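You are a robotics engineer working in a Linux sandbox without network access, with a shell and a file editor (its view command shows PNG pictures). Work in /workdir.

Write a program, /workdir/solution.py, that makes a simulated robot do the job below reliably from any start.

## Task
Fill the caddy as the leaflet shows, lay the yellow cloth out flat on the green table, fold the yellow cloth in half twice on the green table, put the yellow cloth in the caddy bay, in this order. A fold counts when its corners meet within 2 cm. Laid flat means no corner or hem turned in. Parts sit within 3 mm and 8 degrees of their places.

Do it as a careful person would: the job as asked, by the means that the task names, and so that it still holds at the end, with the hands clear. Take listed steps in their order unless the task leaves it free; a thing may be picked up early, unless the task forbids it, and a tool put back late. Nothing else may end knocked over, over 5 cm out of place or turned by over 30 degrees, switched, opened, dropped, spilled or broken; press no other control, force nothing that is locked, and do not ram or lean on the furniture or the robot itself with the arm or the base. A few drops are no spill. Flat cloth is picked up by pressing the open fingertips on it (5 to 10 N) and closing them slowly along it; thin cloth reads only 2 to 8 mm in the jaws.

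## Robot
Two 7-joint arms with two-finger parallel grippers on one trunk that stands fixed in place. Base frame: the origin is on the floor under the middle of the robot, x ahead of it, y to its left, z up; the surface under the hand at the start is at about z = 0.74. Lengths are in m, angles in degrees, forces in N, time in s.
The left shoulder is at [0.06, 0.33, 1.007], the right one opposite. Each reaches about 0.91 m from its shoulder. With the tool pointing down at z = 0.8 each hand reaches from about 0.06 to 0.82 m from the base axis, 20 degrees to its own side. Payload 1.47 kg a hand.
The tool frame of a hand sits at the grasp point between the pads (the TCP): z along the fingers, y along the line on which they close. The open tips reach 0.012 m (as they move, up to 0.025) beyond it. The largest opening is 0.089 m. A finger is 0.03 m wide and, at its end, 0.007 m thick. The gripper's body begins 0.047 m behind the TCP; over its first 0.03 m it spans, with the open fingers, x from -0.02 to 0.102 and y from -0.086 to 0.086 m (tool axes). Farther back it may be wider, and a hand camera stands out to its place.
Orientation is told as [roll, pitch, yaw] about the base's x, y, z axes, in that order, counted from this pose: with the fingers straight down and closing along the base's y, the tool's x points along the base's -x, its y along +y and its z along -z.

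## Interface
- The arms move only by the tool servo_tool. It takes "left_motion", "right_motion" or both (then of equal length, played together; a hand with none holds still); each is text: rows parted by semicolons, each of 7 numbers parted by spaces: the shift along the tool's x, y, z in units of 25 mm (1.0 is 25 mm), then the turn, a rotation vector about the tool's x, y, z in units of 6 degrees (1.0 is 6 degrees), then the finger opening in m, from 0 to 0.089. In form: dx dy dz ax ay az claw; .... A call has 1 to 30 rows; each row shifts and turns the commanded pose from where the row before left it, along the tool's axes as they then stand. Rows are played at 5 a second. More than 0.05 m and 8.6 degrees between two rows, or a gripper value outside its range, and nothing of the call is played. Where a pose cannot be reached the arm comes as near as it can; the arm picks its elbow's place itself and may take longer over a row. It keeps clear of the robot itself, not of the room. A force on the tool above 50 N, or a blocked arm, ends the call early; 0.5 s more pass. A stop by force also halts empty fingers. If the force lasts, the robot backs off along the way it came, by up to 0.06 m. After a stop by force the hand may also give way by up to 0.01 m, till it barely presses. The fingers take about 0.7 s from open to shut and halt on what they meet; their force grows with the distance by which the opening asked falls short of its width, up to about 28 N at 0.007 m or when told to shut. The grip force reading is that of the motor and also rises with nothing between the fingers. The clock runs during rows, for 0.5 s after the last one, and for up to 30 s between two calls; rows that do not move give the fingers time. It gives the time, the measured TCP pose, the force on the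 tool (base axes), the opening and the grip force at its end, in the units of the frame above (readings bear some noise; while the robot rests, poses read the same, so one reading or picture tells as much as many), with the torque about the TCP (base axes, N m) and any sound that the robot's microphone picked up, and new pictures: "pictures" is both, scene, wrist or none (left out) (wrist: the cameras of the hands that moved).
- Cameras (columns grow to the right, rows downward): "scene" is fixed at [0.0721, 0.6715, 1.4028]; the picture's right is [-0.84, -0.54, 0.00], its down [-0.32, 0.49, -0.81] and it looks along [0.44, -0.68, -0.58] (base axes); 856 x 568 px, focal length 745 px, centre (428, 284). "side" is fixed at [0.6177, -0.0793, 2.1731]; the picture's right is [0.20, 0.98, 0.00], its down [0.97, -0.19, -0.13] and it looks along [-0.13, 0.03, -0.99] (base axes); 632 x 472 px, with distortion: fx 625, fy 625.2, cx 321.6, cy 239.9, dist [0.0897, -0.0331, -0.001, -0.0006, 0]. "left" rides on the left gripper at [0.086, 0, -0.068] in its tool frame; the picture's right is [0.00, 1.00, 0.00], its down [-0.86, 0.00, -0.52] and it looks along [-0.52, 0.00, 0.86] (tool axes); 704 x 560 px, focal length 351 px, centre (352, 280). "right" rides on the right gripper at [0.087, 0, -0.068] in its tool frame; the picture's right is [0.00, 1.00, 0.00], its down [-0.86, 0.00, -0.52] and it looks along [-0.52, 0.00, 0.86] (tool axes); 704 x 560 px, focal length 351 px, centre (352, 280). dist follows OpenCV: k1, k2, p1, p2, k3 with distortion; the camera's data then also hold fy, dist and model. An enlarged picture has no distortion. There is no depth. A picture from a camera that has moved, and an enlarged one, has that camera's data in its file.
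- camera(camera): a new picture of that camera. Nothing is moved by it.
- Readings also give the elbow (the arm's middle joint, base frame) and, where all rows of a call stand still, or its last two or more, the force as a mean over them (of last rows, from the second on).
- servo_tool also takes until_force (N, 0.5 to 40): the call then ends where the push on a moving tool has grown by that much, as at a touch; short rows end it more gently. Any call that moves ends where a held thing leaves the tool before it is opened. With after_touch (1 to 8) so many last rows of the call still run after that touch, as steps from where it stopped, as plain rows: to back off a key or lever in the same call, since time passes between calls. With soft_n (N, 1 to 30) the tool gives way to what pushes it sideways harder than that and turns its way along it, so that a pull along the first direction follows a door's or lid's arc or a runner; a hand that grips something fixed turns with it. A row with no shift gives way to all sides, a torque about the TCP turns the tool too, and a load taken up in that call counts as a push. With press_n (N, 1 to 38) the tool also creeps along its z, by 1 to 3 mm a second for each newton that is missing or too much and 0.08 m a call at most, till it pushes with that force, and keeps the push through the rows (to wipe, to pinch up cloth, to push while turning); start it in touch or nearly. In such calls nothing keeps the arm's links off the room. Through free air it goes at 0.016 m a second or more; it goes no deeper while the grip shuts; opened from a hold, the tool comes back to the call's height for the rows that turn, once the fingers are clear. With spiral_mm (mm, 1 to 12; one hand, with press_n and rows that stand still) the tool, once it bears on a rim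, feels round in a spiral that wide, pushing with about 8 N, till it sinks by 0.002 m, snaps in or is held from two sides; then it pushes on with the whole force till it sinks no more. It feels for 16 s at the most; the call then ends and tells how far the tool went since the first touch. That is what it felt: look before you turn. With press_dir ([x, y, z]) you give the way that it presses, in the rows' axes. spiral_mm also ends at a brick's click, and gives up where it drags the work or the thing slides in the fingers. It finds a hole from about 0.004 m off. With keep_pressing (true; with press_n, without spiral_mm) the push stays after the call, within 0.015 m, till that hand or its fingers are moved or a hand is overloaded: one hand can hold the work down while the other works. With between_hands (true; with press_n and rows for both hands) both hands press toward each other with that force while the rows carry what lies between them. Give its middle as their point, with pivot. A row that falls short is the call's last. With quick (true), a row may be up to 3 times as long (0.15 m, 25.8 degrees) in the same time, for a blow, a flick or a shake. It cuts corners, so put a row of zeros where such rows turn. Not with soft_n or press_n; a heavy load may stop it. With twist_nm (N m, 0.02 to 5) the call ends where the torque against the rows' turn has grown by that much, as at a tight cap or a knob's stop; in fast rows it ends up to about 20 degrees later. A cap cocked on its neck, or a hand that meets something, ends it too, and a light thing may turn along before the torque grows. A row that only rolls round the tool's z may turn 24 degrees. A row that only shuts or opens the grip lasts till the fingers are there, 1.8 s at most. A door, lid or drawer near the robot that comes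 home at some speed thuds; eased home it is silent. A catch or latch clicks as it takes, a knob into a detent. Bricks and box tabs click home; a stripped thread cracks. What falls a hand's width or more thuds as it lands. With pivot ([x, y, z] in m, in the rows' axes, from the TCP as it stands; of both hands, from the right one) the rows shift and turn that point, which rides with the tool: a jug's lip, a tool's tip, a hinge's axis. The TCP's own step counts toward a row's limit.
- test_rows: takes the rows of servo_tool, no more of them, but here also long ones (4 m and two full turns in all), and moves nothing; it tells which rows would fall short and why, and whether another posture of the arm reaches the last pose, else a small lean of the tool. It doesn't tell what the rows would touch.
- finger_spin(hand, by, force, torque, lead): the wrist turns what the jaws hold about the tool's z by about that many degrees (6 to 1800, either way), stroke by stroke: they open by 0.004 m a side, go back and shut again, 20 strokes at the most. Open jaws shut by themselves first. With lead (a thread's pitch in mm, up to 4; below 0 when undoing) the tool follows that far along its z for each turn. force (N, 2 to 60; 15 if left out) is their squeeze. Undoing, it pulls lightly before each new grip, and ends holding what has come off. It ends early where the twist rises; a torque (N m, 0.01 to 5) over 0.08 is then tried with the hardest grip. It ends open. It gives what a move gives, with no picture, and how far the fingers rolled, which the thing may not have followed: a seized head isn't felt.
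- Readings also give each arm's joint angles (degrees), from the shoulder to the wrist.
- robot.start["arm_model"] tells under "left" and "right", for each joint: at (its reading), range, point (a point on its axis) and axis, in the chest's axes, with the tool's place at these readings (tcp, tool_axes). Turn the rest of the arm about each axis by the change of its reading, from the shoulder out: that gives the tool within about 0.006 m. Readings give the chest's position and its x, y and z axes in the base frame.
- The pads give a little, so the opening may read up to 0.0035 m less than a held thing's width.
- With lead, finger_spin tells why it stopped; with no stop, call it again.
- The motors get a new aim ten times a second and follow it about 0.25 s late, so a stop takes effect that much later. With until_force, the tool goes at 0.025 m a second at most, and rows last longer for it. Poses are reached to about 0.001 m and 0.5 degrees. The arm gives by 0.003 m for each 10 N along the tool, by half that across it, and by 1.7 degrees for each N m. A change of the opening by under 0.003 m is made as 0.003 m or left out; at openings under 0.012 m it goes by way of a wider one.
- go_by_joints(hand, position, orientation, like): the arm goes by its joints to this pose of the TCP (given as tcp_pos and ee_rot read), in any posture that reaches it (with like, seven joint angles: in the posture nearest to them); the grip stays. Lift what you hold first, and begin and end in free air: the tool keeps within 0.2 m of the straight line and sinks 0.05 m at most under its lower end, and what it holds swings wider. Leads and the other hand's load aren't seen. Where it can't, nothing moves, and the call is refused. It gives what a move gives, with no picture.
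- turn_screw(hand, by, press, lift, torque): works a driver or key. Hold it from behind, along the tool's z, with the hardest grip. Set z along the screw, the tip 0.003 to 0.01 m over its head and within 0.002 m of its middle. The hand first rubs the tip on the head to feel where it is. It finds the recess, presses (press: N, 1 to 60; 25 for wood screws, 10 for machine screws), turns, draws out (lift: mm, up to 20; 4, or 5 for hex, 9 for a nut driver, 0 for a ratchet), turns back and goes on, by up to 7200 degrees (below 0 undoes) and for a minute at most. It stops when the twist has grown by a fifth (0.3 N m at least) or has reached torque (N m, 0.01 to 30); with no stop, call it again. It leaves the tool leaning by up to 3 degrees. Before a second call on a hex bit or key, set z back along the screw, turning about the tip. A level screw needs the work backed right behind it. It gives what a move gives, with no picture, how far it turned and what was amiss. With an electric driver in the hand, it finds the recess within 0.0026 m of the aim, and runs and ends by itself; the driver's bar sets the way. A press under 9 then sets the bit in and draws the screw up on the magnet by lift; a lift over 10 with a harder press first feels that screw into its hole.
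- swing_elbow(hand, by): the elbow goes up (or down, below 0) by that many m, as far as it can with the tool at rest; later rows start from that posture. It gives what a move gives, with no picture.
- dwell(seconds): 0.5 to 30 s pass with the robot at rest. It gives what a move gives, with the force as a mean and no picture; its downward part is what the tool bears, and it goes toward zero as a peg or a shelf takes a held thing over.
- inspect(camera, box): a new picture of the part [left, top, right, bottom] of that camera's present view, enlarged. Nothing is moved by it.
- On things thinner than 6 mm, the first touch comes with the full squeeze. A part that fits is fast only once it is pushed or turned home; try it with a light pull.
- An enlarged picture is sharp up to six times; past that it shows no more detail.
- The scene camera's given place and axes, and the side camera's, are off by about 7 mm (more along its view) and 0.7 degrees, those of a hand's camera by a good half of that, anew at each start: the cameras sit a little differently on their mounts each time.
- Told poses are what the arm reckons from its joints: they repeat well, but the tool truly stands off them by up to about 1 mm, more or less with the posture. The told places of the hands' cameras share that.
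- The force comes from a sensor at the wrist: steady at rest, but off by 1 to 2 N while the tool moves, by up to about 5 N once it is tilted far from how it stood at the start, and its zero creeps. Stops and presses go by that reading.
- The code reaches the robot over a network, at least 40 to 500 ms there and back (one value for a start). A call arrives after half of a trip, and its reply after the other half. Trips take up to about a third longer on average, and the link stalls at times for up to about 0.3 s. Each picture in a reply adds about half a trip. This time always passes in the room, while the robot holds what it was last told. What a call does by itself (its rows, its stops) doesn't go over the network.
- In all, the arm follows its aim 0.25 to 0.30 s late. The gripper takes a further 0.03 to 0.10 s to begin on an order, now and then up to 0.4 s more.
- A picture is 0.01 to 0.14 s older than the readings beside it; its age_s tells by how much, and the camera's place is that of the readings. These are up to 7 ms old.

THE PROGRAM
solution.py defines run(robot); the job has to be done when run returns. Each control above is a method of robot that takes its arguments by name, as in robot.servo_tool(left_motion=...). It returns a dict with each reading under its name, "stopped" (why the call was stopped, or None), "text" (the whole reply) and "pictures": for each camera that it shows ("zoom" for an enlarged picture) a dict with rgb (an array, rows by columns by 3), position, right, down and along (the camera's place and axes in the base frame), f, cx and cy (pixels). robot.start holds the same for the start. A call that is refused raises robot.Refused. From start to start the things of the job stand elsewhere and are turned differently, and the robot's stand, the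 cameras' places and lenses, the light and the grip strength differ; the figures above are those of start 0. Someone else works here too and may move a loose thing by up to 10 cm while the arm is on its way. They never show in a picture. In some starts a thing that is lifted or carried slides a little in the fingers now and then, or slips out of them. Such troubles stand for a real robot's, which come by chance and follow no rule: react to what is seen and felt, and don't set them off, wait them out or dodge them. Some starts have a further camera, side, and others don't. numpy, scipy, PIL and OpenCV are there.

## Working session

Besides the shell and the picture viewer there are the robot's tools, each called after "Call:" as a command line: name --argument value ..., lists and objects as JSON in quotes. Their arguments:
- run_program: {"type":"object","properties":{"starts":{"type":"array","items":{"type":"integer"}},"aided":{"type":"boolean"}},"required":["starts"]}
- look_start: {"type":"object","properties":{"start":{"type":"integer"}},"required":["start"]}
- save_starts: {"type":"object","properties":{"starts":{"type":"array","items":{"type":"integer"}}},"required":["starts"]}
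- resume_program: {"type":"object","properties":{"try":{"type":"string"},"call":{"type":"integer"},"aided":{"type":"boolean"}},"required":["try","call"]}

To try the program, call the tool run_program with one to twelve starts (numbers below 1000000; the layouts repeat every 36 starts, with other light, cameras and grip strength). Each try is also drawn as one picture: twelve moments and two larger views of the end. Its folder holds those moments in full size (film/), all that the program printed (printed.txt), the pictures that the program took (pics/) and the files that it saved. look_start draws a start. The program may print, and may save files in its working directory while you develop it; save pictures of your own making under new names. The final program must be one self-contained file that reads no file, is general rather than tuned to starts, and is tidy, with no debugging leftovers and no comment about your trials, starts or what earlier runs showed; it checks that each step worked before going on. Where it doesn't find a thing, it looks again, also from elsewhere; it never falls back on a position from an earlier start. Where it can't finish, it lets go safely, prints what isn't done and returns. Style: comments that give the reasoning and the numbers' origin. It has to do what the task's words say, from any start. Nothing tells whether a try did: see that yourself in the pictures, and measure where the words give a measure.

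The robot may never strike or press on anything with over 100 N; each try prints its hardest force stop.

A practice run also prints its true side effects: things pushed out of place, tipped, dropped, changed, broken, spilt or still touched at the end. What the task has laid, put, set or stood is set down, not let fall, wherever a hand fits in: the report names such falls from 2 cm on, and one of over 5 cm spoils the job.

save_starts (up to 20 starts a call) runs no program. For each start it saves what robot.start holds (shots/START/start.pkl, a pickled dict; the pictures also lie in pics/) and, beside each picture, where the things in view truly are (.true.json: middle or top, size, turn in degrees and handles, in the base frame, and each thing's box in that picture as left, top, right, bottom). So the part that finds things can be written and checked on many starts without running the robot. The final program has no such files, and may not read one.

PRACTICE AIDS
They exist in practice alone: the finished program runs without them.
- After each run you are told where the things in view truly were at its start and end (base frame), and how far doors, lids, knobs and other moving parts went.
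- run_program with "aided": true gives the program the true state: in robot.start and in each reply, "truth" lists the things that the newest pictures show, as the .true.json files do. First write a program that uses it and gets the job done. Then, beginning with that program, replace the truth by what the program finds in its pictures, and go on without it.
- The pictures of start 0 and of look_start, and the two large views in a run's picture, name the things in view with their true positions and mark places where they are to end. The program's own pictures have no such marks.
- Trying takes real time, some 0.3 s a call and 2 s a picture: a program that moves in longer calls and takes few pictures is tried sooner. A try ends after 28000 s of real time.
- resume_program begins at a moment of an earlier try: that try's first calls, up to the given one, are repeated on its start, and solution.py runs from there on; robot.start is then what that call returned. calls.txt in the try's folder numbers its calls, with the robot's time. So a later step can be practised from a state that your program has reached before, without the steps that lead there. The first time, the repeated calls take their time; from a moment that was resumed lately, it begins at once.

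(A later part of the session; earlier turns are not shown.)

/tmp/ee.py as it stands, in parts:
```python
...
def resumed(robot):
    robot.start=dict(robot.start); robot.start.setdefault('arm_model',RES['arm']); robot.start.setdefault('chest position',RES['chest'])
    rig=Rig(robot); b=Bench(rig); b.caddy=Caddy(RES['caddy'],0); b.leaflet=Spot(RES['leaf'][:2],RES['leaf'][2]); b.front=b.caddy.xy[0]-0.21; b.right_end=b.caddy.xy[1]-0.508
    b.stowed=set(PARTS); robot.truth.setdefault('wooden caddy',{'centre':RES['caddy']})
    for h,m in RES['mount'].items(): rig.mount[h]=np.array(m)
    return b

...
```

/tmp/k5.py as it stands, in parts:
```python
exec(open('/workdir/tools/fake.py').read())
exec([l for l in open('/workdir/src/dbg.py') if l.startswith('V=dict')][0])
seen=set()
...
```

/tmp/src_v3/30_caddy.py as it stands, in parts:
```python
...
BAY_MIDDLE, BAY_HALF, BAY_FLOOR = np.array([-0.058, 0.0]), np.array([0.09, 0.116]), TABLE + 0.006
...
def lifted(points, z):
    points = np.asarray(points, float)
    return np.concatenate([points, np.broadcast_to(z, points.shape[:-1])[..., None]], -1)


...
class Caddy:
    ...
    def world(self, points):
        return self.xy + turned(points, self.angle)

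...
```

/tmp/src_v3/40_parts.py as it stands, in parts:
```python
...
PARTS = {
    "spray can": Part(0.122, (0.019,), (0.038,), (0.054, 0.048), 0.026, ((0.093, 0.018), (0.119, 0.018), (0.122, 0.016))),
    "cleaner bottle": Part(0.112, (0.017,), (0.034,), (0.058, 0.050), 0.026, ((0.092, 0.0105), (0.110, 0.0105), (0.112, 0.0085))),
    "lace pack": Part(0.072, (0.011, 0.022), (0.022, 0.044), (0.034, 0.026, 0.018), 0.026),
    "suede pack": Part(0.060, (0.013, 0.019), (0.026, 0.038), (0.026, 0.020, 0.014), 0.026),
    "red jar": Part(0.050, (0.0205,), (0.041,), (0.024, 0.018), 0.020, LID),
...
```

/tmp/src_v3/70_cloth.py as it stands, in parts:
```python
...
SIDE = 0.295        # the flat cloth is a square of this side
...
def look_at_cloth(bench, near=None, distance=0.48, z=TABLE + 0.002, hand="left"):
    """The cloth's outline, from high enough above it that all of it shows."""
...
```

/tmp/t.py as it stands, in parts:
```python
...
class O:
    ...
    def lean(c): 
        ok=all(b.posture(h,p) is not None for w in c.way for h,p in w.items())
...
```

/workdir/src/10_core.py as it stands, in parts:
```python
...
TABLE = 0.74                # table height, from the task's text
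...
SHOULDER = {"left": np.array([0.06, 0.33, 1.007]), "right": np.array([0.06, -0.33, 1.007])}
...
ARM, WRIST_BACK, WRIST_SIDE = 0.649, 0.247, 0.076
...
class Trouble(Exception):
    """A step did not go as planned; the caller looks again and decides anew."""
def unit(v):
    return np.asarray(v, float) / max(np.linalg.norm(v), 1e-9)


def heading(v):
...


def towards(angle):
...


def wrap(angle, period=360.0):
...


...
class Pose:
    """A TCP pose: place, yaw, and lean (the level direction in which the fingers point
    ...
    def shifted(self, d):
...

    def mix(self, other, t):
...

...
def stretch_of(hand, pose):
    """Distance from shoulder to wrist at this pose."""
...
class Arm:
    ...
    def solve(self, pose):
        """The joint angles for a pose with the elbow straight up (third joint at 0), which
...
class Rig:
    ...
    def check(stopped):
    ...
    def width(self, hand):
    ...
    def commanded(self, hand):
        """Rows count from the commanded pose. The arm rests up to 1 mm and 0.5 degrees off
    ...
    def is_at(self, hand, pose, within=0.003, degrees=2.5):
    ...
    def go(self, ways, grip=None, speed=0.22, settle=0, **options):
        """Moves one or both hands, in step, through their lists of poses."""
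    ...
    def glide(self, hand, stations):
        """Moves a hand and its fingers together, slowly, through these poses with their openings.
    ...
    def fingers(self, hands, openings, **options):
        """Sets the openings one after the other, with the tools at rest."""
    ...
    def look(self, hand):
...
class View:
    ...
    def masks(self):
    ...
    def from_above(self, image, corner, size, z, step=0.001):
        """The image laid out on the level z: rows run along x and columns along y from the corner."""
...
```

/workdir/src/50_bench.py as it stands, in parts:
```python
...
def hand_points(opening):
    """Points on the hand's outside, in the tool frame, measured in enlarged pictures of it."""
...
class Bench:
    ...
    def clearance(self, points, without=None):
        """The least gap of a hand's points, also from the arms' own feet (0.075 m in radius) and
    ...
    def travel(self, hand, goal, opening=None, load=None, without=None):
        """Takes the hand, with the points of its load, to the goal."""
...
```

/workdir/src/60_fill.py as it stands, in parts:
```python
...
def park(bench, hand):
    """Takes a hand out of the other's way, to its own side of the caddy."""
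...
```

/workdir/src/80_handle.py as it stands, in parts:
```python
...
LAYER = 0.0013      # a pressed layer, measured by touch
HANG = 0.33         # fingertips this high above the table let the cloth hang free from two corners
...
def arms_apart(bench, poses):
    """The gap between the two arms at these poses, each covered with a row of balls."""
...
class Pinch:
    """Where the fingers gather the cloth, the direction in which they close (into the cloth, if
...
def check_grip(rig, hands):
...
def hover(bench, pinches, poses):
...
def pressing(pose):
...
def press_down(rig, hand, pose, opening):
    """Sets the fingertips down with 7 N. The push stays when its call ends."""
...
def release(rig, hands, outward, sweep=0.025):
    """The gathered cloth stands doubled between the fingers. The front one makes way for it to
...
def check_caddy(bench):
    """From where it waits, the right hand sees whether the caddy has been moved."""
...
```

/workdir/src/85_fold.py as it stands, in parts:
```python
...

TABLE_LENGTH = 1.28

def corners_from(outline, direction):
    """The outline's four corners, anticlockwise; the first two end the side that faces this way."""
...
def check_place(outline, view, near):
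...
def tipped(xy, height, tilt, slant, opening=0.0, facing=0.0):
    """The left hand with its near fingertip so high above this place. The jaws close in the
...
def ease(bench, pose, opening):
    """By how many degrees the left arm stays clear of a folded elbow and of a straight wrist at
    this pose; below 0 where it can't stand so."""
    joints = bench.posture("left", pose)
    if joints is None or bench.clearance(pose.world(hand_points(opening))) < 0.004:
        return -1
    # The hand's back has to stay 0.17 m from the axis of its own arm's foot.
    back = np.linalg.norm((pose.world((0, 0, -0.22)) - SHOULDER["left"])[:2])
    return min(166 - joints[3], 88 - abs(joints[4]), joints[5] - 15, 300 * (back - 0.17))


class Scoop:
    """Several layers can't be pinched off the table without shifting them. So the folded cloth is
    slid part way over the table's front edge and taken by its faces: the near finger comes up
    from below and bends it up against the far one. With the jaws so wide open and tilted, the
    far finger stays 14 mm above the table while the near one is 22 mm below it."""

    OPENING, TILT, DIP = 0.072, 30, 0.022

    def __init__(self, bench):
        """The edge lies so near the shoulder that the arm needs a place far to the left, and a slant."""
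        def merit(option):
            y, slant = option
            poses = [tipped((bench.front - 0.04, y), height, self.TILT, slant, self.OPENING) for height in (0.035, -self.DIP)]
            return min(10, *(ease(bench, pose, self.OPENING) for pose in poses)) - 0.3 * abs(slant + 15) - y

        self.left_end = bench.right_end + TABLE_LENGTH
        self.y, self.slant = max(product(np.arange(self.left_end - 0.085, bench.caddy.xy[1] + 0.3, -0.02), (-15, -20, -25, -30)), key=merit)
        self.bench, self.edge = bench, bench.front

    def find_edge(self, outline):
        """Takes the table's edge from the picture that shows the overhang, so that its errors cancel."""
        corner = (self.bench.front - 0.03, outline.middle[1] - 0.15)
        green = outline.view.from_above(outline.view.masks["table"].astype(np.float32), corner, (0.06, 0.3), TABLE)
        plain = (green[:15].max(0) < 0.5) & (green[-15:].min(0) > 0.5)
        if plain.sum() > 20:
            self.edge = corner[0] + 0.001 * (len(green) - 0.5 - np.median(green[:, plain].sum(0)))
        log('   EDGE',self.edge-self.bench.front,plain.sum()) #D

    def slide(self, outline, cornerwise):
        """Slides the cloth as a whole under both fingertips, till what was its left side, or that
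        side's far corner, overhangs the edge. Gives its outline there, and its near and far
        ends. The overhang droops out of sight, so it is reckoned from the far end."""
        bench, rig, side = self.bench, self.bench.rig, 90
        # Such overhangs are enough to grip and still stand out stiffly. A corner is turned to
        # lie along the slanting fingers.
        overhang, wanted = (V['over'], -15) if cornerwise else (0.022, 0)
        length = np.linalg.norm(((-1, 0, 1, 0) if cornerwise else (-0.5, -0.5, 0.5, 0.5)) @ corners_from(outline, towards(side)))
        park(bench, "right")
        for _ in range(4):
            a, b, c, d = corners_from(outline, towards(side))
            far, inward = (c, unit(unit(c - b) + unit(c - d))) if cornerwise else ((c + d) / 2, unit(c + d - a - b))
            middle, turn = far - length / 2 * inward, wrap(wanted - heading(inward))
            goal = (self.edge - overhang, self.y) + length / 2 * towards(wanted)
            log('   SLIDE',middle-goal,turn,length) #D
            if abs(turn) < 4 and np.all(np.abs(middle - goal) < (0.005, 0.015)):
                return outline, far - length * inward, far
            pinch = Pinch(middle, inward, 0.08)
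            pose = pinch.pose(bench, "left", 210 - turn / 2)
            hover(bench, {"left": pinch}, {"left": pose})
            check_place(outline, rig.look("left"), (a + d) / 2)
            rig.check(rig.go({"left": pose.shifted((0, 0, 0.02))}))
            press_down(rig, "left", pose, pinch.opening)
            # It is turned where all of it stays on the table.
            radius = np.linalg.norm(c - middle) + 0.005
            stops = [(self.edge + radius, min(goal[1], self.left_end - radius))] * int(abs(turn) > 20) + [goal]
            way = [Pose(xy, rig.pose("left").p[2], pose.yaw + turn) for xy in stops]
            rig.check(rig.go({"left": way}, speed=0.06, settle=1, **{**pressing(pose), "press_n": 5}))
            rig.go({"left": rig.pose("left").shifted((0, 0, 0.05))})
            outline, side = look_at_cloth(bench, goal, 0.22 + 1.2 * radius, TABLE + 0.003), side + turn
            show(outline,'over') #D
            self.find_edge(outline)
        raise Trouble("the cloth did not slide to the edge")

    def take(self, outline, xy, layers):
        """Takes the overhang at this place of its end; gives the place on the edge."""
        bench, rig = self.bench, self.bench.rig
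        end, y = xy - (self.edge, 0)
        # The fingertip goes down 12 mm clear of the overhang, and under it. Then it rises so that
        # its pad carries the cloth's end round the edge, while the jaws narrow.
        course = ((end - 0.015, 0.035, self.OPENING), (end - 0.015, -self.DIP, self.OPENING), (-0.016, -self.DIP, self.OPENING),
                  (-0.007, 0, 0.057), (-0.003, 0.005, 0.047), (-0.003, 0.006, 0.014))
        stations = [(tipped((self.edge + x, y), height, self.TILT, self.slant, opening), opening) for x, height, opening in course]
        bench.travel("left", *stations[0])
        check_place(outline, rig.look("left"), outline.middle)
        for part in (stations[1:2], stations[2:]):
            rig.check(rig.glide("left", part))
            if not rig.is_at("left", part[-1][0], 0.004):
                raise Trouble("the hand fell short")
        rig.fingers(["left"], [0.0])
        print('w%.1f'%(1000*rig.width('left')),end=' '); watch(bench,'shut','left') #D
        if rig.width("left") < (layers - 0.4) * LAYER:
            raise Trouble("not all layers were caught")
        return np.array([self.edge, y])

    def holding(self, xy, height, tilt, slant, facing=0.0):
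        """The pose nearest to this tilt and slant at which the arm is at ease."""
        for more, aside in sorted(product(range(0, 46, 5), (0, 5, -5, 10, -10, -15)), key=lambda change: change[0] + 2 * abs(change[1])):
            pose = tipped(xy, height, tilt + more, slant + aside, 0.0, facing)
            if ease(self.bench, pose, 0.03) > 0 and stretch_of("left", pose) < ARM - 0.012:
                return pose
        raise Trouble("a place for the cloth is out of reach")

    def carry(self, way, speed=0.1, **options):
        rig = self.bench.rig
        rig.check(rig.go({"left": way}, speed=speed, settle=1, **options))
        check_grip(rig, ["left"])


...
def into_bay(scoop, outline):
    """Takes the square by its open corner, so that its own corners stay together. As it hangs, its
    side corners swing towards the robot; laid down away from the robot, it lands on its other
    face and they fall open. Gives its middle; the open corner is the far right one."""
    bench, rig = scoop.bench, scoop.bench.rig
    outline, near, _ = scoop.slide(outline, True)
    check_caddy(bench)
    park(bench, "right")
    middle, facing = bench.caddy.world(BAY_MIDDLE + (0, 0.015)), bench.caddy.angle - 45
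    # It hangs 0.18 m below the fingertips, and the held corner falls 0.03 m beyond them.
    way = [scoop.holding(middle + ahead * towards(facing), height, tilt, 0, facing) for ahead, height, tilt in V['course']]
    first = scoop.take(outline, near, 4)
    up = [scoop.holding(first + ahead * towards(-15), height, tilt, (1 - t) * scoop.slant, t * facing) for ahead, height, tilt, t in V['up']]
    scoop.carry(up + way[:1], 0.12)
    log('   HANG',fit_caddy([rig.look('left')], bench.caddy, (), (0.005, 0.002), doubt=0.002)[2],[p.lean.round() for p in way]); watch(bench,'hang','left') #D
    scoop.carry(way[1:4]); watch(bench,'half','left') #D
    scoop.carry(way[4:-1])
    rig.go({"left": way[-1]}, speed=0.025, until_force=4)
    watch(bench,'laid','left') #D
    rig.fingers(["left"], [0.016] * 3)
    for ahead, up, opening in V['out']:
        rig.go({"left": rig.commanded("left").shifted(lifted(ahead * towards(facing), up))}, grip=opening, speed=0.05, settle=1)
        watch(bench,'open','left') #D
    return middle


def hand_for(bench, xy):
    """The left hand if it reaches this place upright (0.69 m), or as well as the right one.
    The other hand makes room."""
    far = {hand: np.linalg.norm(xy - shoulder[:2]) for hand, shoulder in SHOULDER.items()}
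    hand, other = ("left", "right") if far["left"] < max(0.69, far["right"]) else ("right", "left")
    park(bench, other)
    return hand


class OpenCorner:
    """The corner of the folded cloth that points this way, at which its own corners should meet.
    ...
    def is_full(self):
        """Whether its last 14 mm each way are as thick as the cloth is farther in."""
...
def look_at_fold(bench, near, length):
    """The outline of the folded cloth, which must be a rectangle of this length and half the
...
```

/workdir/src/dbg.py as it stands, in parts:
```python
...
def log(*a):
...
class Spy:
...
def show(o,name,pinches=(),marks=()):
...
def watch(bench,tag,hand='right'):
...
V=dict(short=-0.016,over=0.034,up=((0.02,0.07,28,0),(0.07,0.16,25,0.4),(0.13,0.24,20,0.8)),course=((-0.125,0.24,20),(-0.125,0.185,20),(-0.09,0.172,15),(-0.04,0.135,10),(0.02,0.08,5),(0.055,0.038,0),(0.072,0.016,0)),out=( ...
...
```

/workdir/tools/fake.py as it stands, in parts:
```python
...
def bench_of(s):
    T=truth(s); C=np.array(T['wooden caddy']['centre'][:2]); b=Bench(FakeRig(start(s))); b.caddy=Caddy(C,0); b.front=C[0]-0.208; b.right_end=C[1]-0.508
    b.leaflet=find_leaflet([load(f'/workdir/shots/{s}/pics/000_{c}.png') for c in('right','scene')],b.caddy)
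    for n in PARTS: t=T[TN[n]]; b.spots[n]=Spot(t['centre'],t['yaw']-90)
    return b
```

View /workdir/v/a.jpg

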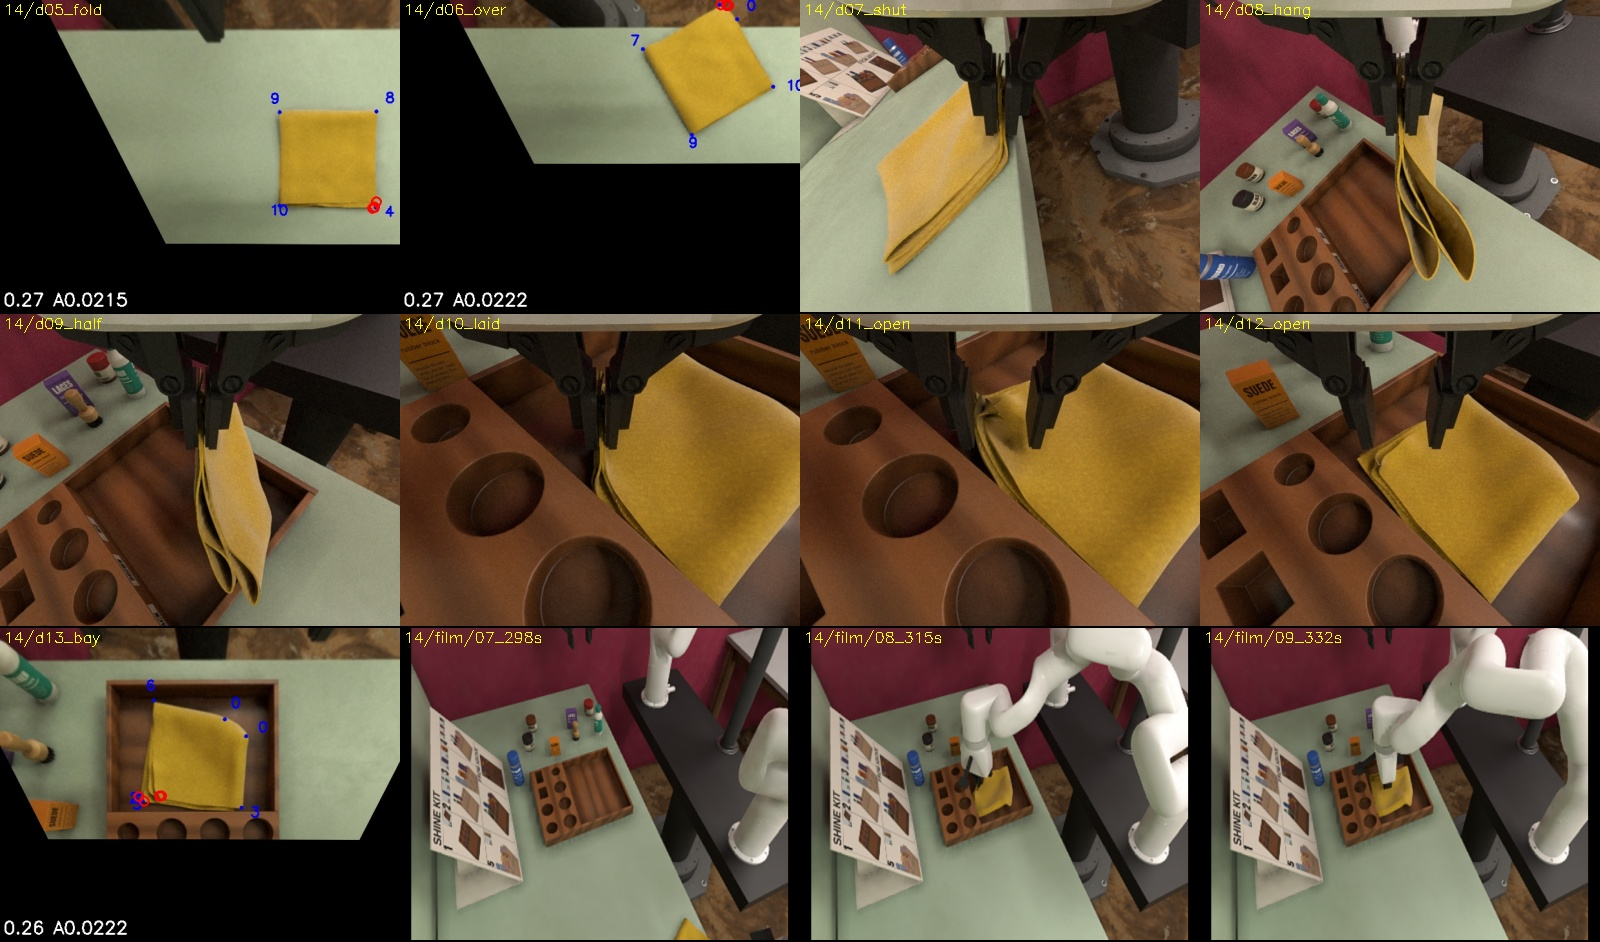

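```bash
cd /workdir; cp src/85_fold.py /tmp/85_042.py; python3 - <<'EOF'
s=open('src/85_fold.py').read()
a=s.index('class Scoop:'); b=s.index('def hand_for(')
new='''class Scoop:
    """Several layers can't be pinched off the table without shifting them. So the folded cloth is
    slid part way over the table's front edge and taken by its faces: the near finger comes up
    from below, while the far one stays 14 mm or more above the table."""

    DIP = 0.023     # the overhang droops by less than this

    def __init__(self, bench, cornerwise):
        """The edge lies so near the shoulder that the arm needs a place far to the left, and a
        slant. A corner can be taken with flatter fingers, as they may point along the edge;
        that bends it less, which would shift its layers."""
        def merit(option):
            y, self.slant = option
            poses = [self.pose((bench.front - 0.04, y), height, self.opening) for height in (0.035, -self.DIP)]
            return min(10, *(ease(bench, pose, self.opening) for pose in poses)) - 0.3 * abs(self.slant - slants[0]) - y

        self.bench, self.edge, self.cornerwise = bench, bench.front, cornerwise
        self.tilt, self.facing, self.opening, slants = (55, -55, 0.05, (0,)) if cornerwise else (30, 0, 0.072, (-15, -20, -25, -30))
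        self.left_end = bench.right_end + TABLE_LENGTH
        self.y, self.slant = max(product(np.arange(self.left_end - 0.08, bench.caddy.xy[1] + 0.3, -0.02), slants), key=merit)

    def pose(self, xy, height, opening):
        return tipped(xy, height, self.tilt, self.slant, opening, self.facing)

    def find_edge(self, outline):
        """Takes the table's edge from the picture that shows the overhang, so that its errors cancel."""
        corner = (self.bench.front - 0.03, outline.middle[1] - 0.15)
        green = outline.view.from_above(outline.view.masks["table"].astype(np.float32), corner, (0.06, 0.3), TABLE)
        plain = (green[:15].max(0) < 0.5) & (green[-15:].min(0) > 0.5)
        if plain.sum() > 20:
            self.edge = corner[0] + 0.001 * (len(green) - 0.5 - np.median(green[:, plain].sum(0)))
        log('   EDGE',self.edge-self.bench.front,plain.sum()) #D

    def slide(self, outline):
        """Slides the cloth as a whole under both fingertips, till what was its left side, or that
        side's far corner, overhangs the edge. Gives its outline there, and its near and far
        ends. The overhang droops out of sight, so it is reckoned from the far end."""
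        bench, rig, side = self.bench, self.bench.rig, 90
        # Such overhangs are enough to grip and still stand out stiffly. A corner is turned
        # towards the fingers.
        overhang, wanted = (V['over'], -25) if self.cornerwise else (0.022, 0)
        length = np.linalg.norm(((-1, 0, 1, 0) if self.cornerwise else (-0.5, -0.5, 0.5, 0.5)) @ corners_from(outline, towards(side)))
        park(bench, "right")
        for _ in range(4):
            a, b, c, d = corners_from(outline, towards(side))
            far, inward = (c, unit(unit(c - b) + unit(c - d))) if self.cornerwise else ((c + d) / 2, unit(c + d - a - b))
            middle, turn = far - length / 2 * inward, wrap(wanted - heading(inward))
            goal = (self.edge - overhang, self.y) + length / 2 * towards(wanted)
            log('   SLIDE',middle-goal,turn,length,self.y) #D
            if abs(turn) < 4 and np.all(np.abs(middle - goal) < (0.005, 0.015)):
                return outline, far - length * inward, far
            pinch = Pinch(middle, inward, 0.08)
            pose = pinch.pose(bench, "left", 210 - turn / 2)
            hover(bench, {"left": pinch}, {"left": pose})
            check_place(outline, rig.look("left"), (a + d) / 2)
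            rig.check(rig.go({"left": pose.shifted((0, 0, 0.02))}))
            press_down(rig, "left", pose, pinch.opening)
            # It is turned where all of it stays on the table.
            radius = np.linalg.norm(c - middle) + 0.005
            stops = [(self.edge + radius, min(goal[1], self.left_end - radius))] * int(abs(turn) > 20) + [goal]
            way = [Pose(xy, rig.pose("left").p[2], pose.yaw + turn) for xy in stops]
            rig.check(rig.go({"left": way}, speed=0.06, settle=1, **{**pressing(pose), "press_n": 5}))
            rig.go({"left": rig.pose("left").shifted((0, 0, 0.05))})
            outline, side = look_at_cloth(bench, goal, 0.22 + 1.2 * radius, TABLE + 0.003), side + turn
            show(outline,'over') #D
            self.find_edge(outline)
        raise Trouble("the cloth did not slide to the edge")

    def take(self, outline, clear, under, closing, layers):
        """The near fingertip goes down at a place clear of the overhang, on under it, and up
        through these places, heights and openings."""
        bench, rig = self.bench, self.bench.rig
        course = [(clear, 0.035, self.opening), (clear, -self.DIP, self.opening), (under, -self.DIP, self.opening)] + closing
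        stations = [(self.pose(*station), station[2]) for station in course]
        bench.travel("left", *stations[0])
        check_place(outline, rig.look("left"), outline.middle)
        for part in (stations[1:2], stations[2:3], stations[3:]):
            rig.check(rig.glide("left", part))
            if self.cornerwise: watch(bench,'in','left') #D
            if not rig.is_at("left", part[-1][0], 0.004):
                raise Trouble("the hand fell short")
        rig.fingers(["left"], [0.0])
        print('w%.1f'%(1000*rig.width('left')),end=' '); watch(bench,'shut','left') #D
        if rig.width("left") < (layers - 0.4) * LAYER:
            raise Trouble("not all layers were caught")

    def holding(self, xy, height, tilt, facing=0.0):
        """The pose nearest to this tilt at which the arm is at ease."""
        for more, aside in sorted(product(range(0, 46, 5), (0, 5, -5, 10, -10, -15)), key=lambda change: change[0] + 2 * abs(change[1])):
            pose = tipped(xy, height, tilt + more, self.slant + aside, 0.0, facing)
            if ease(self.bench, pose, 0.03) > 0 and stretch_of("left", pose) < ARM - 0.012:
                return pose
        raise Trouble("a place for the cloth is out of reach")

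    def carry(self, way, speed=0.1, **options):
        rig = self.bench.rig
        rig.check(rig.go({"left": way}, speed=speed, settle=1, **options))
        check_grip(rig, ["left"])


def second_fold(bench, outline):
    """Two hands don't fit side by side on the strip, but it is stiff enough to be turned over by
    one end. Gives the middle of the square, whose open corner is the far left one."""
    scoop = Scoop(bench, False)
    outline, near, far = scoop.slide(outline)
    # The open side is the limper one, so the hand takes it 10 mm nearer to that. The rising pad
    # carries the cloth's end round the edge, while the jaws narrow.
    first, last = np.array([scoop.edge, near[1] + 0.01]), far + (V['short'], 0.01)
    closing = [(first - (back, 0), height, opening) for back, height, opening in ((0.007, 0, 0.057), (0.003, 0.005, 0.047), (0.003, 0.006, 0.014))]
    scoop.take(outline, near + (-0.015, 0.01), first - (0.016, 0), closing, 2)
    # The fingertips hold 20 mm of it; their arch stays inside the half circle that the free cloth allows.
    way = [scoop.holding(first + t * (last - first), max(height * (SIDE / 2 - 0.02), 0.012), tilt) for t, height, tilt in
           ((0.04, 0.25, 28), (0.15, 0.56, 22), (0.5, 0.78, 3), (0.8, 0.52, -13), (0.97, 0.16, -15), (1, 0, -15))]
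    scoop.carry(way)
    watch(bench,'laid','left') #D
    release(bench.rig, ["left"], towards(0))
    return far - (SIDE / 4, 0)


def into_bay(bench, outline):
    """Takes the square by its open corner, so that its own corners stay together, and lays it
    down as it lay, with the hand drawing back. Gives its middle; the open corner is the near left one."""
    rig, scoop = bench.rig, Scoop(bench, True)
    outline, near, _ = scoop.slide(outline)
    check_caddy(bench)
    park(bench, "right")
    middle, facing = bench.caddy.world(BAY_MIDDLE + V['aside']), bench.caddy.angle - 45
    # It hangs 0.18 m below the fingertips, and the held corner falls 0.03 m behind them.
    way = [scoop.holding(middle + ahead * towards(facing), height, tilt, facing) for ahead, height, tilt in V['course']]
    first = np.array([scoop.edge - 0.016, near[1] - 0.02])
    scoop.take(outline, first - 0.04 * towards(scoop.facing), first, [(first, -0.006, 0.026), (first, 0, 0.014)], 4)
    up = [scoop.holding(first + ahead * towards(-25), height, tilt, scoop.facing + t * (facing - scoop.facing)) for ahead, height, tilt, t in V['up']]
    scoop.carry(up + way[:1], 0.12)
    log('   HANG',[p.lean.round() for p in way]); watch(bench,'hang','left') #D
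    scoop.carry(way[1:3]); watch(bench,'half','left') #D
    scoop.carry(way[3:-1])
    rig.go({"left": way[-1]}, speed=0.025, until_force=4)
    watch(bench,'laid','left') #D
    rig.fingers(["left"], [0.016] * 3)
    for ahead, up, opening in V['out']:
        rig.go({"left": rig.commanded("left").shifted(lifted(ahead * towards(facing), up))}, grip=opening, speed=0.05, settle=1)
        watch(bench,'open','left') #D
    return middle


'''
open('src/85_fold.py','w').write(s[:a]+new+s[b:])
d=open('src/dbg.py').read()
import re
d=re.sub(r"\nV=dict\(.*\n","\nV=dict(short=-0.016,over=0.036,aside=(0.003,-0.012),up=((0.02,0.06,50,0),(0.07,0.15,35,0.4),(0.14,0.25,20,0.8)),course=((0.085,0.26,15),(0.09,0.19,15),(0.075,0.17,15),(0.03,0.14,20),(-0.025,0.085,25),(-0.06,0.042,30),(-0.07,0.018,30)),out=((-0.012,0.004,0.024),(-0.012,0.03,0.024),(0,0.04,0.024)))\n",d)
open('src/dbg.py','w').write(d)
EOF
sed -i 's/TABLE_LENGTH = 1.28/TABLE_LENGTH = 1.285/' src/85_fold.py
cat > /tmp/e.py <<'EOF'

def run(robot):
    global SPY
    SPY=robot=Spy(robot); bench=resumed(robot); rig=bench.rig
    o=look_at_fold(bench,np.array([bench.front+0.135,bench.caddy.xy[1]+0.335]),SIDE)
    o=look_at_fold(bench,second_fold(bench,o),SIDE/2)
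    near=into_bay(bench,o); o=look_at_fold(bench,near,SIDE/2)
    OpenCorner(bench,o,(-1,1)).is_full(); look_at_fold(bench,near,SIDE/2)
EOF
cat /tmp/k5.py; cat tools/seg.py | head -20; grep -n "def park" -A16 src/60_fill.py; grep -n "def in_bay" -B3 -A12 src/30_caddy.py
```

```text
exec(open('/workdir/tools/fake.py').read())
exec([l for l in open('/workdir/src/dbg.py') if l.startswith('V=dict')][0])
seen=set()
for s in range(36):
  b=bench_of(s); b.stowed=set(PARTS); b.spots={}; b.front-=0.002; f=b.front; cy=b.caddy.xy[1]
  if (round(f,3),round(cy,3)) in seen: continue
  seen.add((round(f,3),round(cy,3))); t=time.time(); k=Scoop(b); t=time.time()-t
  L=lambda way:' '.join('%d'%np.linalg.norm(p.lean) for p in way)
  def path(way): return [int(min(ease(b,a.mix(c,u),0.014) for u in np.linspace(0,1,6))) for a,c in zip(way,way[1:])]
  try:
    first=np.array([f,k.y]); last=first+(0.25,0); s0=tipped(first,0.006,30,k.slant)
    w1=[k.holding(first+t*(last-first),max(h*0.127,0.012),th,k.slant) for t,h,th in((0.04, 0.25, 28), (0.15, 0.56, 22), (0.5, 0.78, 3), (0.8, 0.52, -13), (0.97, 0.16, -15), (1, 0, -15))]
    m=b.caddy.world(BAY_MIDDLE + (0, 0.015))
    w2=[k.holding(first+a*towards(-15),h,th,(1-t)*k.slant,-45*t) for a,h,th,t in V['up']]+[k.holding(m+a*towards(-45),h,th,0,-45) for a,h,th in V['course']]
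    park(b,'right')
    print(s,'%.3f %.2f y%.2f s%d'%(f,cy,k.y,k.slant),'F2',min(path([s0]+w1)),'bay',L(w2[3::3]),path([s0]+w2),'apart %.2f'%min(arms_apart(b,{'left':p,'right':b.rig.pose('right')}) for p in w2),'%.3f'%b.clearance(w2[-1].shifted(lifted(0.008*towards(-45),0.003)).world(hand_points(0.034))))
  except Trouble as e: print(s,k.y,k.slant,e)
import sys,json,glob,time; sys.path.insert(0,'/workdir/tools')
for f in sorted(glob.glob('/workdir/src/[1-8]*.py')): exec(open(f).read())
from mont import mont
from tr import *
np.set_printoptions(precision=4,suppress=True,linewidth=170)
def load(png,**k):
    p=json.load(open(png[:-4]+'.json')); p['rgb']=cv2.imread(png)[...,::-1].copy(); return View(p,**k)
TN={'black jar':'black cream jar','brown jar':'brown cream jar','red jar':'red cream jar','dauber':'round dauber','cleaner bottle':'small cleaner bottle','spray can':'proofing spray can','suede pack':'suede rubber pack','lace pack':'lace pack'}
import re
def shots_of(run):
    """[(call number, camera, png, following log lines)]"""
    L=open(f'{run}/log.txt').read().split('\n'); P=[p for p in sorted(glob.glob(f'{run}/pics/*.png'),key=lambda p:int(p.split('/')[-1].split('_')[0])) if '/000_' not in p]
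    out=[]
    for i,l in enumerate(L):
        m=re.match(r'\s+#(\d+) \S+ (camera|inspec) camera=(\w+)',l)
        if m:
            j=i+1
            while j<len(L) and not L[j].startswith('  #'): j+=1
            out.append((int(m.group(1)),m.group(3),P[len(out)] if len(out)<len(P) else None,L[i+1:j]))
    return out
99:def park(bench, hand):
100-    """Takes a hand out of the other's way, to its own side of the caddy."""
101-    side = 1 if hand == "left" else -1
102-    xy = (0.42, side * max(0.3, side * bench.caddy.xy[1] + (0.42 if hand == "left" else 0.12)))
103-    pose = Pose(xy, 1.06, mid_yaw(hand, xy) - side * 90)
104-    if not bench.rig.is_at(hand, pose, 0.01):
105-        bench.travel(hand, pose)
106-
107-
108-def get_bearings(bench):
109-    """Finds the caddy, the leaflet and the table's edges, and sets both hand cameras right."""
110-    rig = bench.rig
111-    views = search_caddy(bench)[1:]
112-    bench.leaflet = find_leaflet(views, bench.caddy)
113-    park(bench, "left")
114-    views = calibrate(bench, "right")
115-    bench.leaflet = find_leaflet(views, bench.caddy) or bench.leaflet
57-    def hole(self, name):
58-        return self.world(HOLES[name][0])
59-
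60:    def in_bay(self, points):
61-        """How far inside the bay's walls these points lie."""
62-        return (BAY_HALF - np.abs(self.local(points) - BAY_MIDDLE)).min(-1)
63-
64-
65-def find_caddy(view, empty=True):
66-    """The best match of the caddy in a picture: its score and the caddy. While it is empty, the
67-    block with its holes tells it best, and later its whole outline."""
68-    step, corner, size = 0.002, np.array([0.1, -0.7]), (0.85, 1.3)
69-    image = view.image
70-    # Wood stands out by red over green; in the holes and on the table this is low.
71-    plan = view.from_above(np.clip(image[..., 0] - image[..., 1], 0, 60 if empty else 12), corner, size, CADDY_TOP, step)
72-    # A fine check pattern keeps blank parts of the plan from matching everything.
```

```bash
cd /workdir; grep -n "class Scoop" -A22 src/85_fold.py | head -40; grep "^V=dict" src/dbg.py; cat /tmp/e.py
```

```text
84:class Scoop:
85-    """Several layers can't be pinched off the table without shifting them. So the folded cloth is
86-    slid part way over the table's front edge and taken by its faces: the near finger comes up
87-    from below, while the far one stays 14 mm or more above the table."""
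88-
89-    DIP = 0.023     # the overhang droops by less than this
90-
91-    def __init__(self, bench, cornerwise):
92-        """The edge lies so near the shoulder that the arm needs a place far to the left, and a
93-        slant. A corner can be taken with flatter fingers, as they may point along the edge;
94-        that bends it less, which would shift its layers."""
95-        def merit(option):
96-            y, self.slant = option
97-            poses = [self.pose((bench.front - 0.04, y), height, self.opening) for height in (0.035, -self.DIP)]
98-            return min(10, *(ease(bench, pose, self.opening) for pose in poses)) - 0.3 * abs(self.slant - slants[0]) - y
99-
100-        self.bench, self.edge, self.cornerwise = bench, bench.front, cornerwise
101-        self.tilt, self.facing, self.opening, slants = (55, -55, 0.05, (0,)) if cornerwise else (30, 0, 0.072, (-15, -20, -25, -30))
102-        self.left_end = bench.right_end + TABLE_LENGTH
103-        self.y, self.slant = max(product(np.arange(self.left_end - 0.08, bench.caddy.xy[1] + 0.3, -0.02), slants), key=merit)
104-
105-    def pose(self, xy, height, opening):
106-        return tipped(xy, height, self.tilt, self.slant, opening, self.facing)
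V=dict(short=-0.016,over=0.036,aside=(0.003,-0.012),up=((0.02,0.06,50,0),(0.07,0.15,35,0.4),(0.14,0.25,20,0.8)),course=((0.085,0.26,15),(0.09,0.19,15),(0.075,0.17,15),(0.03,0.14,20),(-0.025,0.085,25),(-0.06,0.042,30),(-0.07,0.018,30)),out=((-0.012,0.004,0.024),(-0.012,0.03,0.024),(0,0.04,0.024)))

def run(robot):
    global SPY
    SPY=robot=Spy(robot); bench=resumed(robot); rig=bench.rig
    o=look_at_fold(bench,np.array([bench.front+0.135,bench.caddy.xy[1]+0.335]),SIDE)
    o=look_at_fold(bench,second_fold(bench,o),SIDE/2)
    near=into_bay(bench,o); o=look_at_fold(bench,near,SIDE/2)
    OpenCorner(bench,o,(-1,1)).is_full(); look_at_fold(bench,near,SIDE/2)
```

```bash
cd /workdir; python3 - <<'EOF'
s=open('src/85_fold.py').read()
s=s.replace("""    if joints is None or bench.clearance(pose.world(hand_points(opening))) < 0.004:
        return -1
""","""    if joints is None or bench.clearance(pose.world(hand_points(opening))) < 0.004:
        return -90
""")
open('src/85_fold.py','w').write(s)
EOF
sed -i 's/b.front=C\[0\]-0.208; b.right_end=C\[1\]-0.508/b.front=C[0]-0.210; b.right_end=C[1]-0.505/' tools/fake.py
cat > /tmp/k5.py <<'EOF'
exec(open('/workdir/tools/fake.py').read())
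exec([l for l in open('/workdir/src/dbg.py') if l.startswith('V=dict')][0])
seen=set()
for s in range(36):
  b=bench_of(s); b.stowed=set(PARTS); b.spots={}; f=b.front; cy=b.caddy.xy[1]
  if (round(f,3),round(cy,3)) in seen: continue
  seen.add((round(f,3),round(cy,3))); k=Scoop(b,False); c=Scoop(b,True)
  L=lambda way:' '.join('%d'%np.linalg.norm(p.lean) for p in way)
  def path(way): return [int(min(ease(b,a.mix(c,u),0.014) for u in np.linspace(0,1,6))) for a,c in zip(way,way[1:])]
  try:
    first=np.array([f,k.y+0.01]); last=first+(0.25,0); s0=k.pose(first,0.006,0)
    e1=min(ease(b,k.pose(first-(x,0),h,0.072),0.072) for x,h in((0.037,0.035),(0.037,-0.023),(0.016,-0.023)))
    w1=[k.holding(first+t*(last-first),max(h*0.127,0.012),th) for t,h,th in((0.04, 0.25, 28), (0.15, 0.56, 22), (0.5, 0.78, 3), (0.8, 0.52, -13), (0.97, 0.16, -15), (1, 0, -15))]
    m=b.caddy.world(BAY_MIDDLE + V['aside']); first=np.array([f-0.016,c.y-0.02]); s1=c.pose(first,0,0)
    e2=min(ease(b,c.pose(first-x*towards(-55),h,0.05),0.05) for x,h in((0.04,0.035),(0.04,-0.023),(0,-0.023)))
    w2=[c.holding(first+a*towards(-25),h,th,-55+10*t) for a,h,th,t in V['up']]+[c.holding(m+a*towards(-45),h,th,-45) for a,h,th in V['course']]
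    park(b,'right')
    p=w2[-1]; cl=[b.clearance(p.world(hand_points(0.016)))]
    for a,u,o in V['out']: p=p.shifted(lifted(a*towards(-45),u)); cl.append(b.clearance(p.world(hand_points(o))))
    print(s,'%.2f %.2f|y%.2f s%d e%d'%(f,cy,k.y-cy,k.slant,e1),'F2',min(path([s0]+w1)),'|y%.2f e%d'%(c.y-cy,e2),'bay',L(w2[3::3]),min(path([s1]+w2)),'apart %.2f'%min(arms_apart(b,{'left':p,'right':b.rig.pose('right')}) for p in w2),np.round(1000*np.array(cl)).astype(int))
  except Trouble as e: print(s,f,cy,k.y,k.slant,c.y,e)
EOF
python3 /tmp/k5.py
```

```text
0 0.27 -0.06 0.58 -15 0.47999999999999987 a place for the cloth is out of reach
1 0.22 0.09 0.5899999999999997 -15 0.5099999999999997 a place for the cloth is out of reach
2 0.32000000000000006 -0.01 0.5699999999999998 -15 0.46999999999999975 a place for the cloth is out of reach
3 0.32000000000000006 0.04 0.5599999999999997 -15 0.45999999999999963 a place for the cloth is out of reach
5 0.37 -0.06|y0.60 s-15 e14 F2 16 |y0.50 e14 bay 14 19 33 2 apart 0.08 [14  6 18 55]
6 0.32000000000000006 -0.06 0.5599999999999999 -15 0.45999999999999985 a place for the cloth is out of reach
8 0.32000000000000006 -0.11 0.57 -15 0.46999999999999986 a place for the cloth is out of reach
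16 0.22 -0.01 0.69 -15 0.5099999999999998 a place for the cloth is out of reach
18 0.37 -0.11|y0.64 s-15 e13 F2 15 |y0.54 e12 bay 14 19 33 -6 apart 0.05 [14  6 18 55]
20 0.32000000000000006 -0.16 0.5399999999999999 -20 0.45999999999999985 a place for the cloth is out of reach
21 0.27 -0.16 0.5399999999999999 -25 0.47999999999999987 a place for the cloth is out of reach
22 0.42000000000000004 -0.31 0.38999999999999996 -30 0.38999999999999996 a place for the cloth is out of reach
25 0.37 -0.16 0.5399999999999999 -15 0.43999999999999984 a place for the cloth is out of reach
28 0.27 -0.01 0.5899999999999999 -15 0.46999999999999975 a place for the cloth is out of reach
29 0.32 -0.21|y0.70 s-30 e13 F2 14 |y0.68 e14 bay 25 19 31 0 apart -0.04 [ 9  3 15 55]
31 0.42 -0.06|y0.60 s-15 e14 F2 18 |y0.46 e7 bay 19 19 33 -2 apart 0.12 [14  6 18 55]
32 0.42 -0.01|y0.54 s-15 e12 F2 16 |y0.40 e6 bay 14 19 31 1 apart 0.15 [13  6 17 55]
34 0.37 -0.01|y0.54 s-15 e13 F2 15 |y0.44 e12 bay 14 19 33 0 apart 0.12 [14  6 18 55]
```

```bash
cd /workdir; cat > /tmp/k7.py <<'EOF'
exec(open('/workdir/tools/fake.py').read())
exec([l for l in open('/workdir/src/dbg.py') if l.startswith('V=dict')][0])
for s in (0,1,2,16,21,22,25,29):
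  b=bench_of(s); b.stowed=set(PARTS); b.spots={}; f=b.front; cy=b.caddy.xy[1]
  c=Scoop(b,True); m=b.caddy.world(BAY_MIDDLE + V['aside']); first=np.array([f-0.016,c.y-0.02])
  print(s,'%.2f %.2f y%.2f'%(f,cy,c.y))
  pts=[(first+a*towards(-25),h,th,-55+10*t) for a,h,th,t in V['up']]+[(m+a*towards(-45),h,th,-45) for a,h,th in V['course']]
  row=[]
  for xy,h,th,fa in pts:
    p=tipped(xy,h,th,0,0,fa); j=b.rig.arms['left'].solve(p); back=np.linalg.norm((p.world((0,0,-0.22))-SHOULDER['left'])[:2])
    try: q=c.holding(xy,h,th,fa); ok='%d'%np.linalg.norm(q.lean)
    except Trouble: ok='X'
    row.append('%s[%s b%.2f]'%(ok,'-' if j is None else '%d,%d,%d'%tuple(j[3:6]),back))
  print('  ',' '.join(row))
EOF
python3 /tmp/k7.py
```

```text
0 0.27 -0.06 y0.48
   50[157,44,66 b0.29] 35[160,38,66 b0.27] 19[144,20,67 b0.29] 14[90,0,57 b0.56] 14[97,0,47 b0.57] 14[103,-1,43 b0.55] 19[122,-2,27 b0.49] 26[141,-8,6 b0.41] X[151,18,-13 b0.36] X[153,10,-18 b0.35]
1 0.22 0.09 y0.51
   50[153,35,70 b0.31] 35[159,32,73 b0.27] 19[147,20,74 b0.27] 14[123,1,52 b0.42] 14[130,2,40 b0.43] 14[135,2,36 b0.41] 19[150,5,23 b0.35] 26[167,20,4 b0.28] X[- b0.22] X[- b0.21]
2 0.32 -0.01 y0.47
   50[155,51,63 b0.31] 35[156,42,58 b0.30] 19[138,20,62 b0.34] 14[90,1,57 b0.57] 14[97,1,47 b0.57] 14[103,1,43 b0.56] 19[122,3,27 b0.49] 26[140,13,7 b0.42] 33[149,-31,-12 b0.36] X[152,-18,-18 b0.35]
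16 0.22 -0.01 y0.51
   50[153,35,70 b0.31] 35[159,32,73 b0.27] 19[147,20,74 b0.27] 14[108,0,53 b0.49] 14[115,-1,42 b0.50] 14[120,-1,38 b0.48] 19[137,-2,24 b0.42] 28[155,-11,3 b0.34] X[165,15,-17 b0.29] X[166,9,-24 b0.28]
21 0.27 -0.16 y0.48
   50[157,44,66 b0.29] 35[160,38,66 b0.27] 19[144,20,67 b0.29] 14[63,-2,66 b0.64] 14[72,-2,56 b0.65] 14[79,-2,51 b0.63] 19[102,-5,33 b0.57] 25[123,-16,13 b0.49] 31[- b0.44] X[- b0.43]
22 0.42 -0.31 y0.39
   50[153,72,53 b0.31] 35[149,50,43 b0.34] 19[126,19,54 b0.42] X[- b0.85] X[- b0.86] X[- b0.84] 40[- b0.78] 25[54,-4,40 b0.70] 29[79,-11,19 b0.65] 29[82,-13,15 b0.64]
25 0.37 -0.16 y0.44
   50[154,61,59 b0.31] 35[153,46,51 b0.32] 19[132,20,58 b0.38] 25[- b0.71] 19[- b0.71] 14[48,0,63 b0.70] 19[84,-1,40 b0.63] 25[108,-3,17 b0.56] X[121,-19,0 b0.50] X[- b0.49]
29 0.32 -0.21 y0.47
   50[155,51,63 b0.31] 35[156,42,58 b0.30] 19[138,20,62 b0.34] 25[- b0.71] 19[- b0.72] 19[43,-2,66 b0.70] 19[81,-4,41 b0.64] 25[106,-11,19 b0.56] 31[116,-40,4 b0.51] 31[116,-55,2 b0.50]
```

```bash
cd /workdir; python3 - <<'EOF'
import re
s=open('src/85_fold.py').read()
s=s.replace('''    """Takes the square by its open corner, so that its own corners stay together, and lays it
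    down as it lay, with the hand drawing back. Gives its middle; the open corner is the near left one."""''','''    """Takes the square by its open corner, so that its own corners stay together. As it hangs, its
    side corners swing towards the robot; laid down away from the robot, it lands on its other
    face and they fall open. Gives its middle; the open corner is the far right one."""''')
s=s.replace("the held corner falls 0.03 m behind them","the held corner falls 0.03 m beyond them")
open('src/85_fold.py','w').write(s)
d=open('src/dbg.py').read()
d=re.sub(r"\nV=dict\(.*\n","\nV=dict(short=-0.016,over=0.036,aside=(-0.004,0.012),up=((0.02,0.06,50,0),(0.07,0.15,35,0.4),(0.14,0.24,20,0.8)),course=((-0.135,0.24,5),(-0.115,0.195,5),(-0.08,0.172,5),(-0.035,0.138,5),(0.02,0.085,5),(0.055,0.042,5),(0.07,0.018,5)),out=((0.008,0.003,0.034),(0,0.05,0.034)))\n",d)
open('src/dbg.py','w').write(d)
EOF
sed -i 's/(-1,1)).is_full/(1,-1)).is_full/' /tmp/e.py; python3 /tmp/k5.py;  cat /tmp/res14.py /tmp/e.py > /tmp/ee.py; tools/build.sh /tmp/ee.py; python3 tools/names.py
```

```text
0 0.27 -0.06|y0.64 s-15 e13 F2 14 |y0.54 e12 bay 4 4 4 4 apart 0.07 [19  7 23]
1 0.22 0.09|y0.50 s-15 e-90 F2 -90 |y0.42 e16 bay 4 4 4 6 apart 0.20 [19  7 23]
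2 0.32 -0.01|y0.58 s-15 e14 F2 16 |y0.48 e14 bay 4 4 4 8 apart 0.13 [19  7 23]
3 0.32 0.04|y0.52 s-15 e13 F2 14 |y0.42 e12 bay 4 4 4 6 apart 0.17 [19  7 23]
5 0.37 -0.06|y0.60 s-15 e14 F2 16 |y0.50 e14 bay 4 4 4 10 apart 0.10 [19  7 23]
6 0.32 -0.06|y0.62 s-15 e13 F2 14 |y0.52 e12 bay 4 4 4 6 apart 0.08 [19  7 23]
8 0.32 -0.11|y0.68 s-15 e14 F2 16 |y0.58 e14 bay 4 4 4 8 apart 0.04 [19  7 23]
16 0.22 -0.01|y0.70 s-15 e-90 F2 -90 |y0.52 e16 bay 4 4 4 6 apart 0.11 [19  7 23]
18 0.37 -0.11|y0.64 s-15 e13 F2 15 |y0.54 e12 bay 4 4 4 8 apart 0.06 [19  7 23]
20 0.32 -0.16|y0.70 s-20 e13 F2 15 |y0.62 e12 bay 4 4 4 6 apart -0.00 [19  7 23]
21 0.27 -0.16|y0.70 s-25 e14 F2 15 |y0.64 e12 bay 4 4 4 4 apart -0.02 [19  7 23]
22 0.42000000000000004 -0.31 0.38999999999999996 -30 0.38999999999999996 a place for the cloth is out of reach
25 0.37 -0.16|y0.70 s-15 e14 F2 16 |y0.60 e14 bay 4 4 4 10 apart 0.02 [19  7 23]
28 0.27 -0.01|y0.60 s-15 e15 F2 16 |y0.48 e10 bay 4 4 4 3 apart 0.11 [19  7 23]
29 0.32 -0.21|y0.70 s-30 e13 F2 14 |y0.68 e14 bay 4 4 10 8 apart -0.02 [19  8 24]
31 0.42 -0.06|y0.60 s-15 e14 F2 18 |y0.46 e7 bay 4 4 4 11 apart 0.13 [19  7 23]
32 0.42 -0.01|y0.54 s-15 e12 F2 16 |y0.40 e6 bay 4 4 4 9 apart 0.17 [19  7 23]
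34 0.37 -0.01|y0.54 s-15 e13 F2 15 |y0.44 e12 bay 4 4 4 8 apart 0.14 [19  7 23]
undefined ['ROUNDS']
```

Call:
resume_program --try "035_start14" --call 143 --aided true

```text
start 14: the program crashed; ended at 302 s after 59 calls; force stops 0; side effects: shine cloth is still touched; picture: runs/043_start14/film.png
truly, at the start (base frame, m): black cream jar middle [0.661, -0.271, 0.765], turned -38.0 degrees; brown cream jar middle [0.631, -0.355, 0.765], turned -106.0 degrees; red cream jar middle [0.378, -0.352, 0.765], turned 23.0 degrees; round dauber middle [0.471, -0.246, 0.775], turned -168.0 degrees; small cleaner bottle middle [0.373, -0.243, 0.796], turned -170.0 degrees; proofing spray can middle [0.726, -0.138, 0.801], turned -99.0 degrees; suede rubber pack middle [0.566, -0.211, 0.77], turned 170.0 degrees; lace pack middle [0.468, -0.309, 0.776], turned -11.0 degrees; yellow cloth middle [0.538, 0.337, 0.759], its own corners [[0.616, 0.367, 0.744], [0.564, 0.304, 0.741], [0.577, 0.262, 0.744], [0.477, 0.453, 0.741]], 21% lying open; green table top [0.67, 0.13, 0.74], turned -90.0 degrees; caddy bay top [0.472, -0.01, 0.746], turned -90.0 degrees; wooden caddy middle [0.53, -0.01, 0.758], turned -90.0 degrees
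truly, at the end (base frame, m): black cream jar middle [0.661, -0.271, 0.765], turned -38.0 degrees; brown cream jar middle [0.631, -0.355, 0.765], turned -106.0 degrees; red cream jar middle [0.378, -0.352, 0.765], turned 23.0 degrees; round dauber middle [0.471, -0.246, 0.775], turned -168.0 degrees; small cleaner bottle middle [0.373, -0.243, 0.796], turned -170.0 degrees; proofing spray can middle [0.726, -0.138, 0.801], turned -99.0 degrees; suede rubber pack middle [0.566, -0.211, 0.77], turned 170.0 degrees; lace pack middle [0.468, -0.309, 0.776], turned -11.0 degrees; yellow cloth middle [0.373, 0.424, 0.745], its own corners [[0.289, 0.464, 0.767], [0.288, 0.459, 0.765], [0.294, 0.461, 0.761], [0.288, 0.46, 0.763]], 26% lying open; green table top [0.67, 0.13, 0.74], turned -90.0 degrees; caddy bay top [0.472, -0.01, 0.746], turned -90.0 degrees; wooden caddy middle [0.53, -0.01, 0.758], turned -90.0 degrees
F1 4/6 (4) w2.4 F2 11 (9) w4.3 Traceback (most recent call last):
  File "<frozen runpy>", line 203, in _run_module_as_main
  File "<frozen runpy>", line 88, in _run_code
  File "solution.py", line 2238, in run
    near=into_bay(bench,o); o=look_at_fold(bench,near,SIDE/2)
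  File "solution.py", line 2061, in into_bay
    scoop.take(outline, first - 0.04 * towards(scoop.facing), first, [(first, -0.006, 0.026), (first, 0, 0.014)], 4)
    ~~~~~~~~~~^^^^^^^^^^^^^^^^^^^^^^^^^^^^^^^^^^^^^^^^^^^^^^^^^^^^^^^^^^^^^^^^^^^^^^^^^^^^^^^^^^^^^^^^^^^^^^^^^^^^^^
  File "solution.py", line 2014, in take
    raise Trouble("not all layers were caught")
<run_path>.Trouble: not all layers were caught
```

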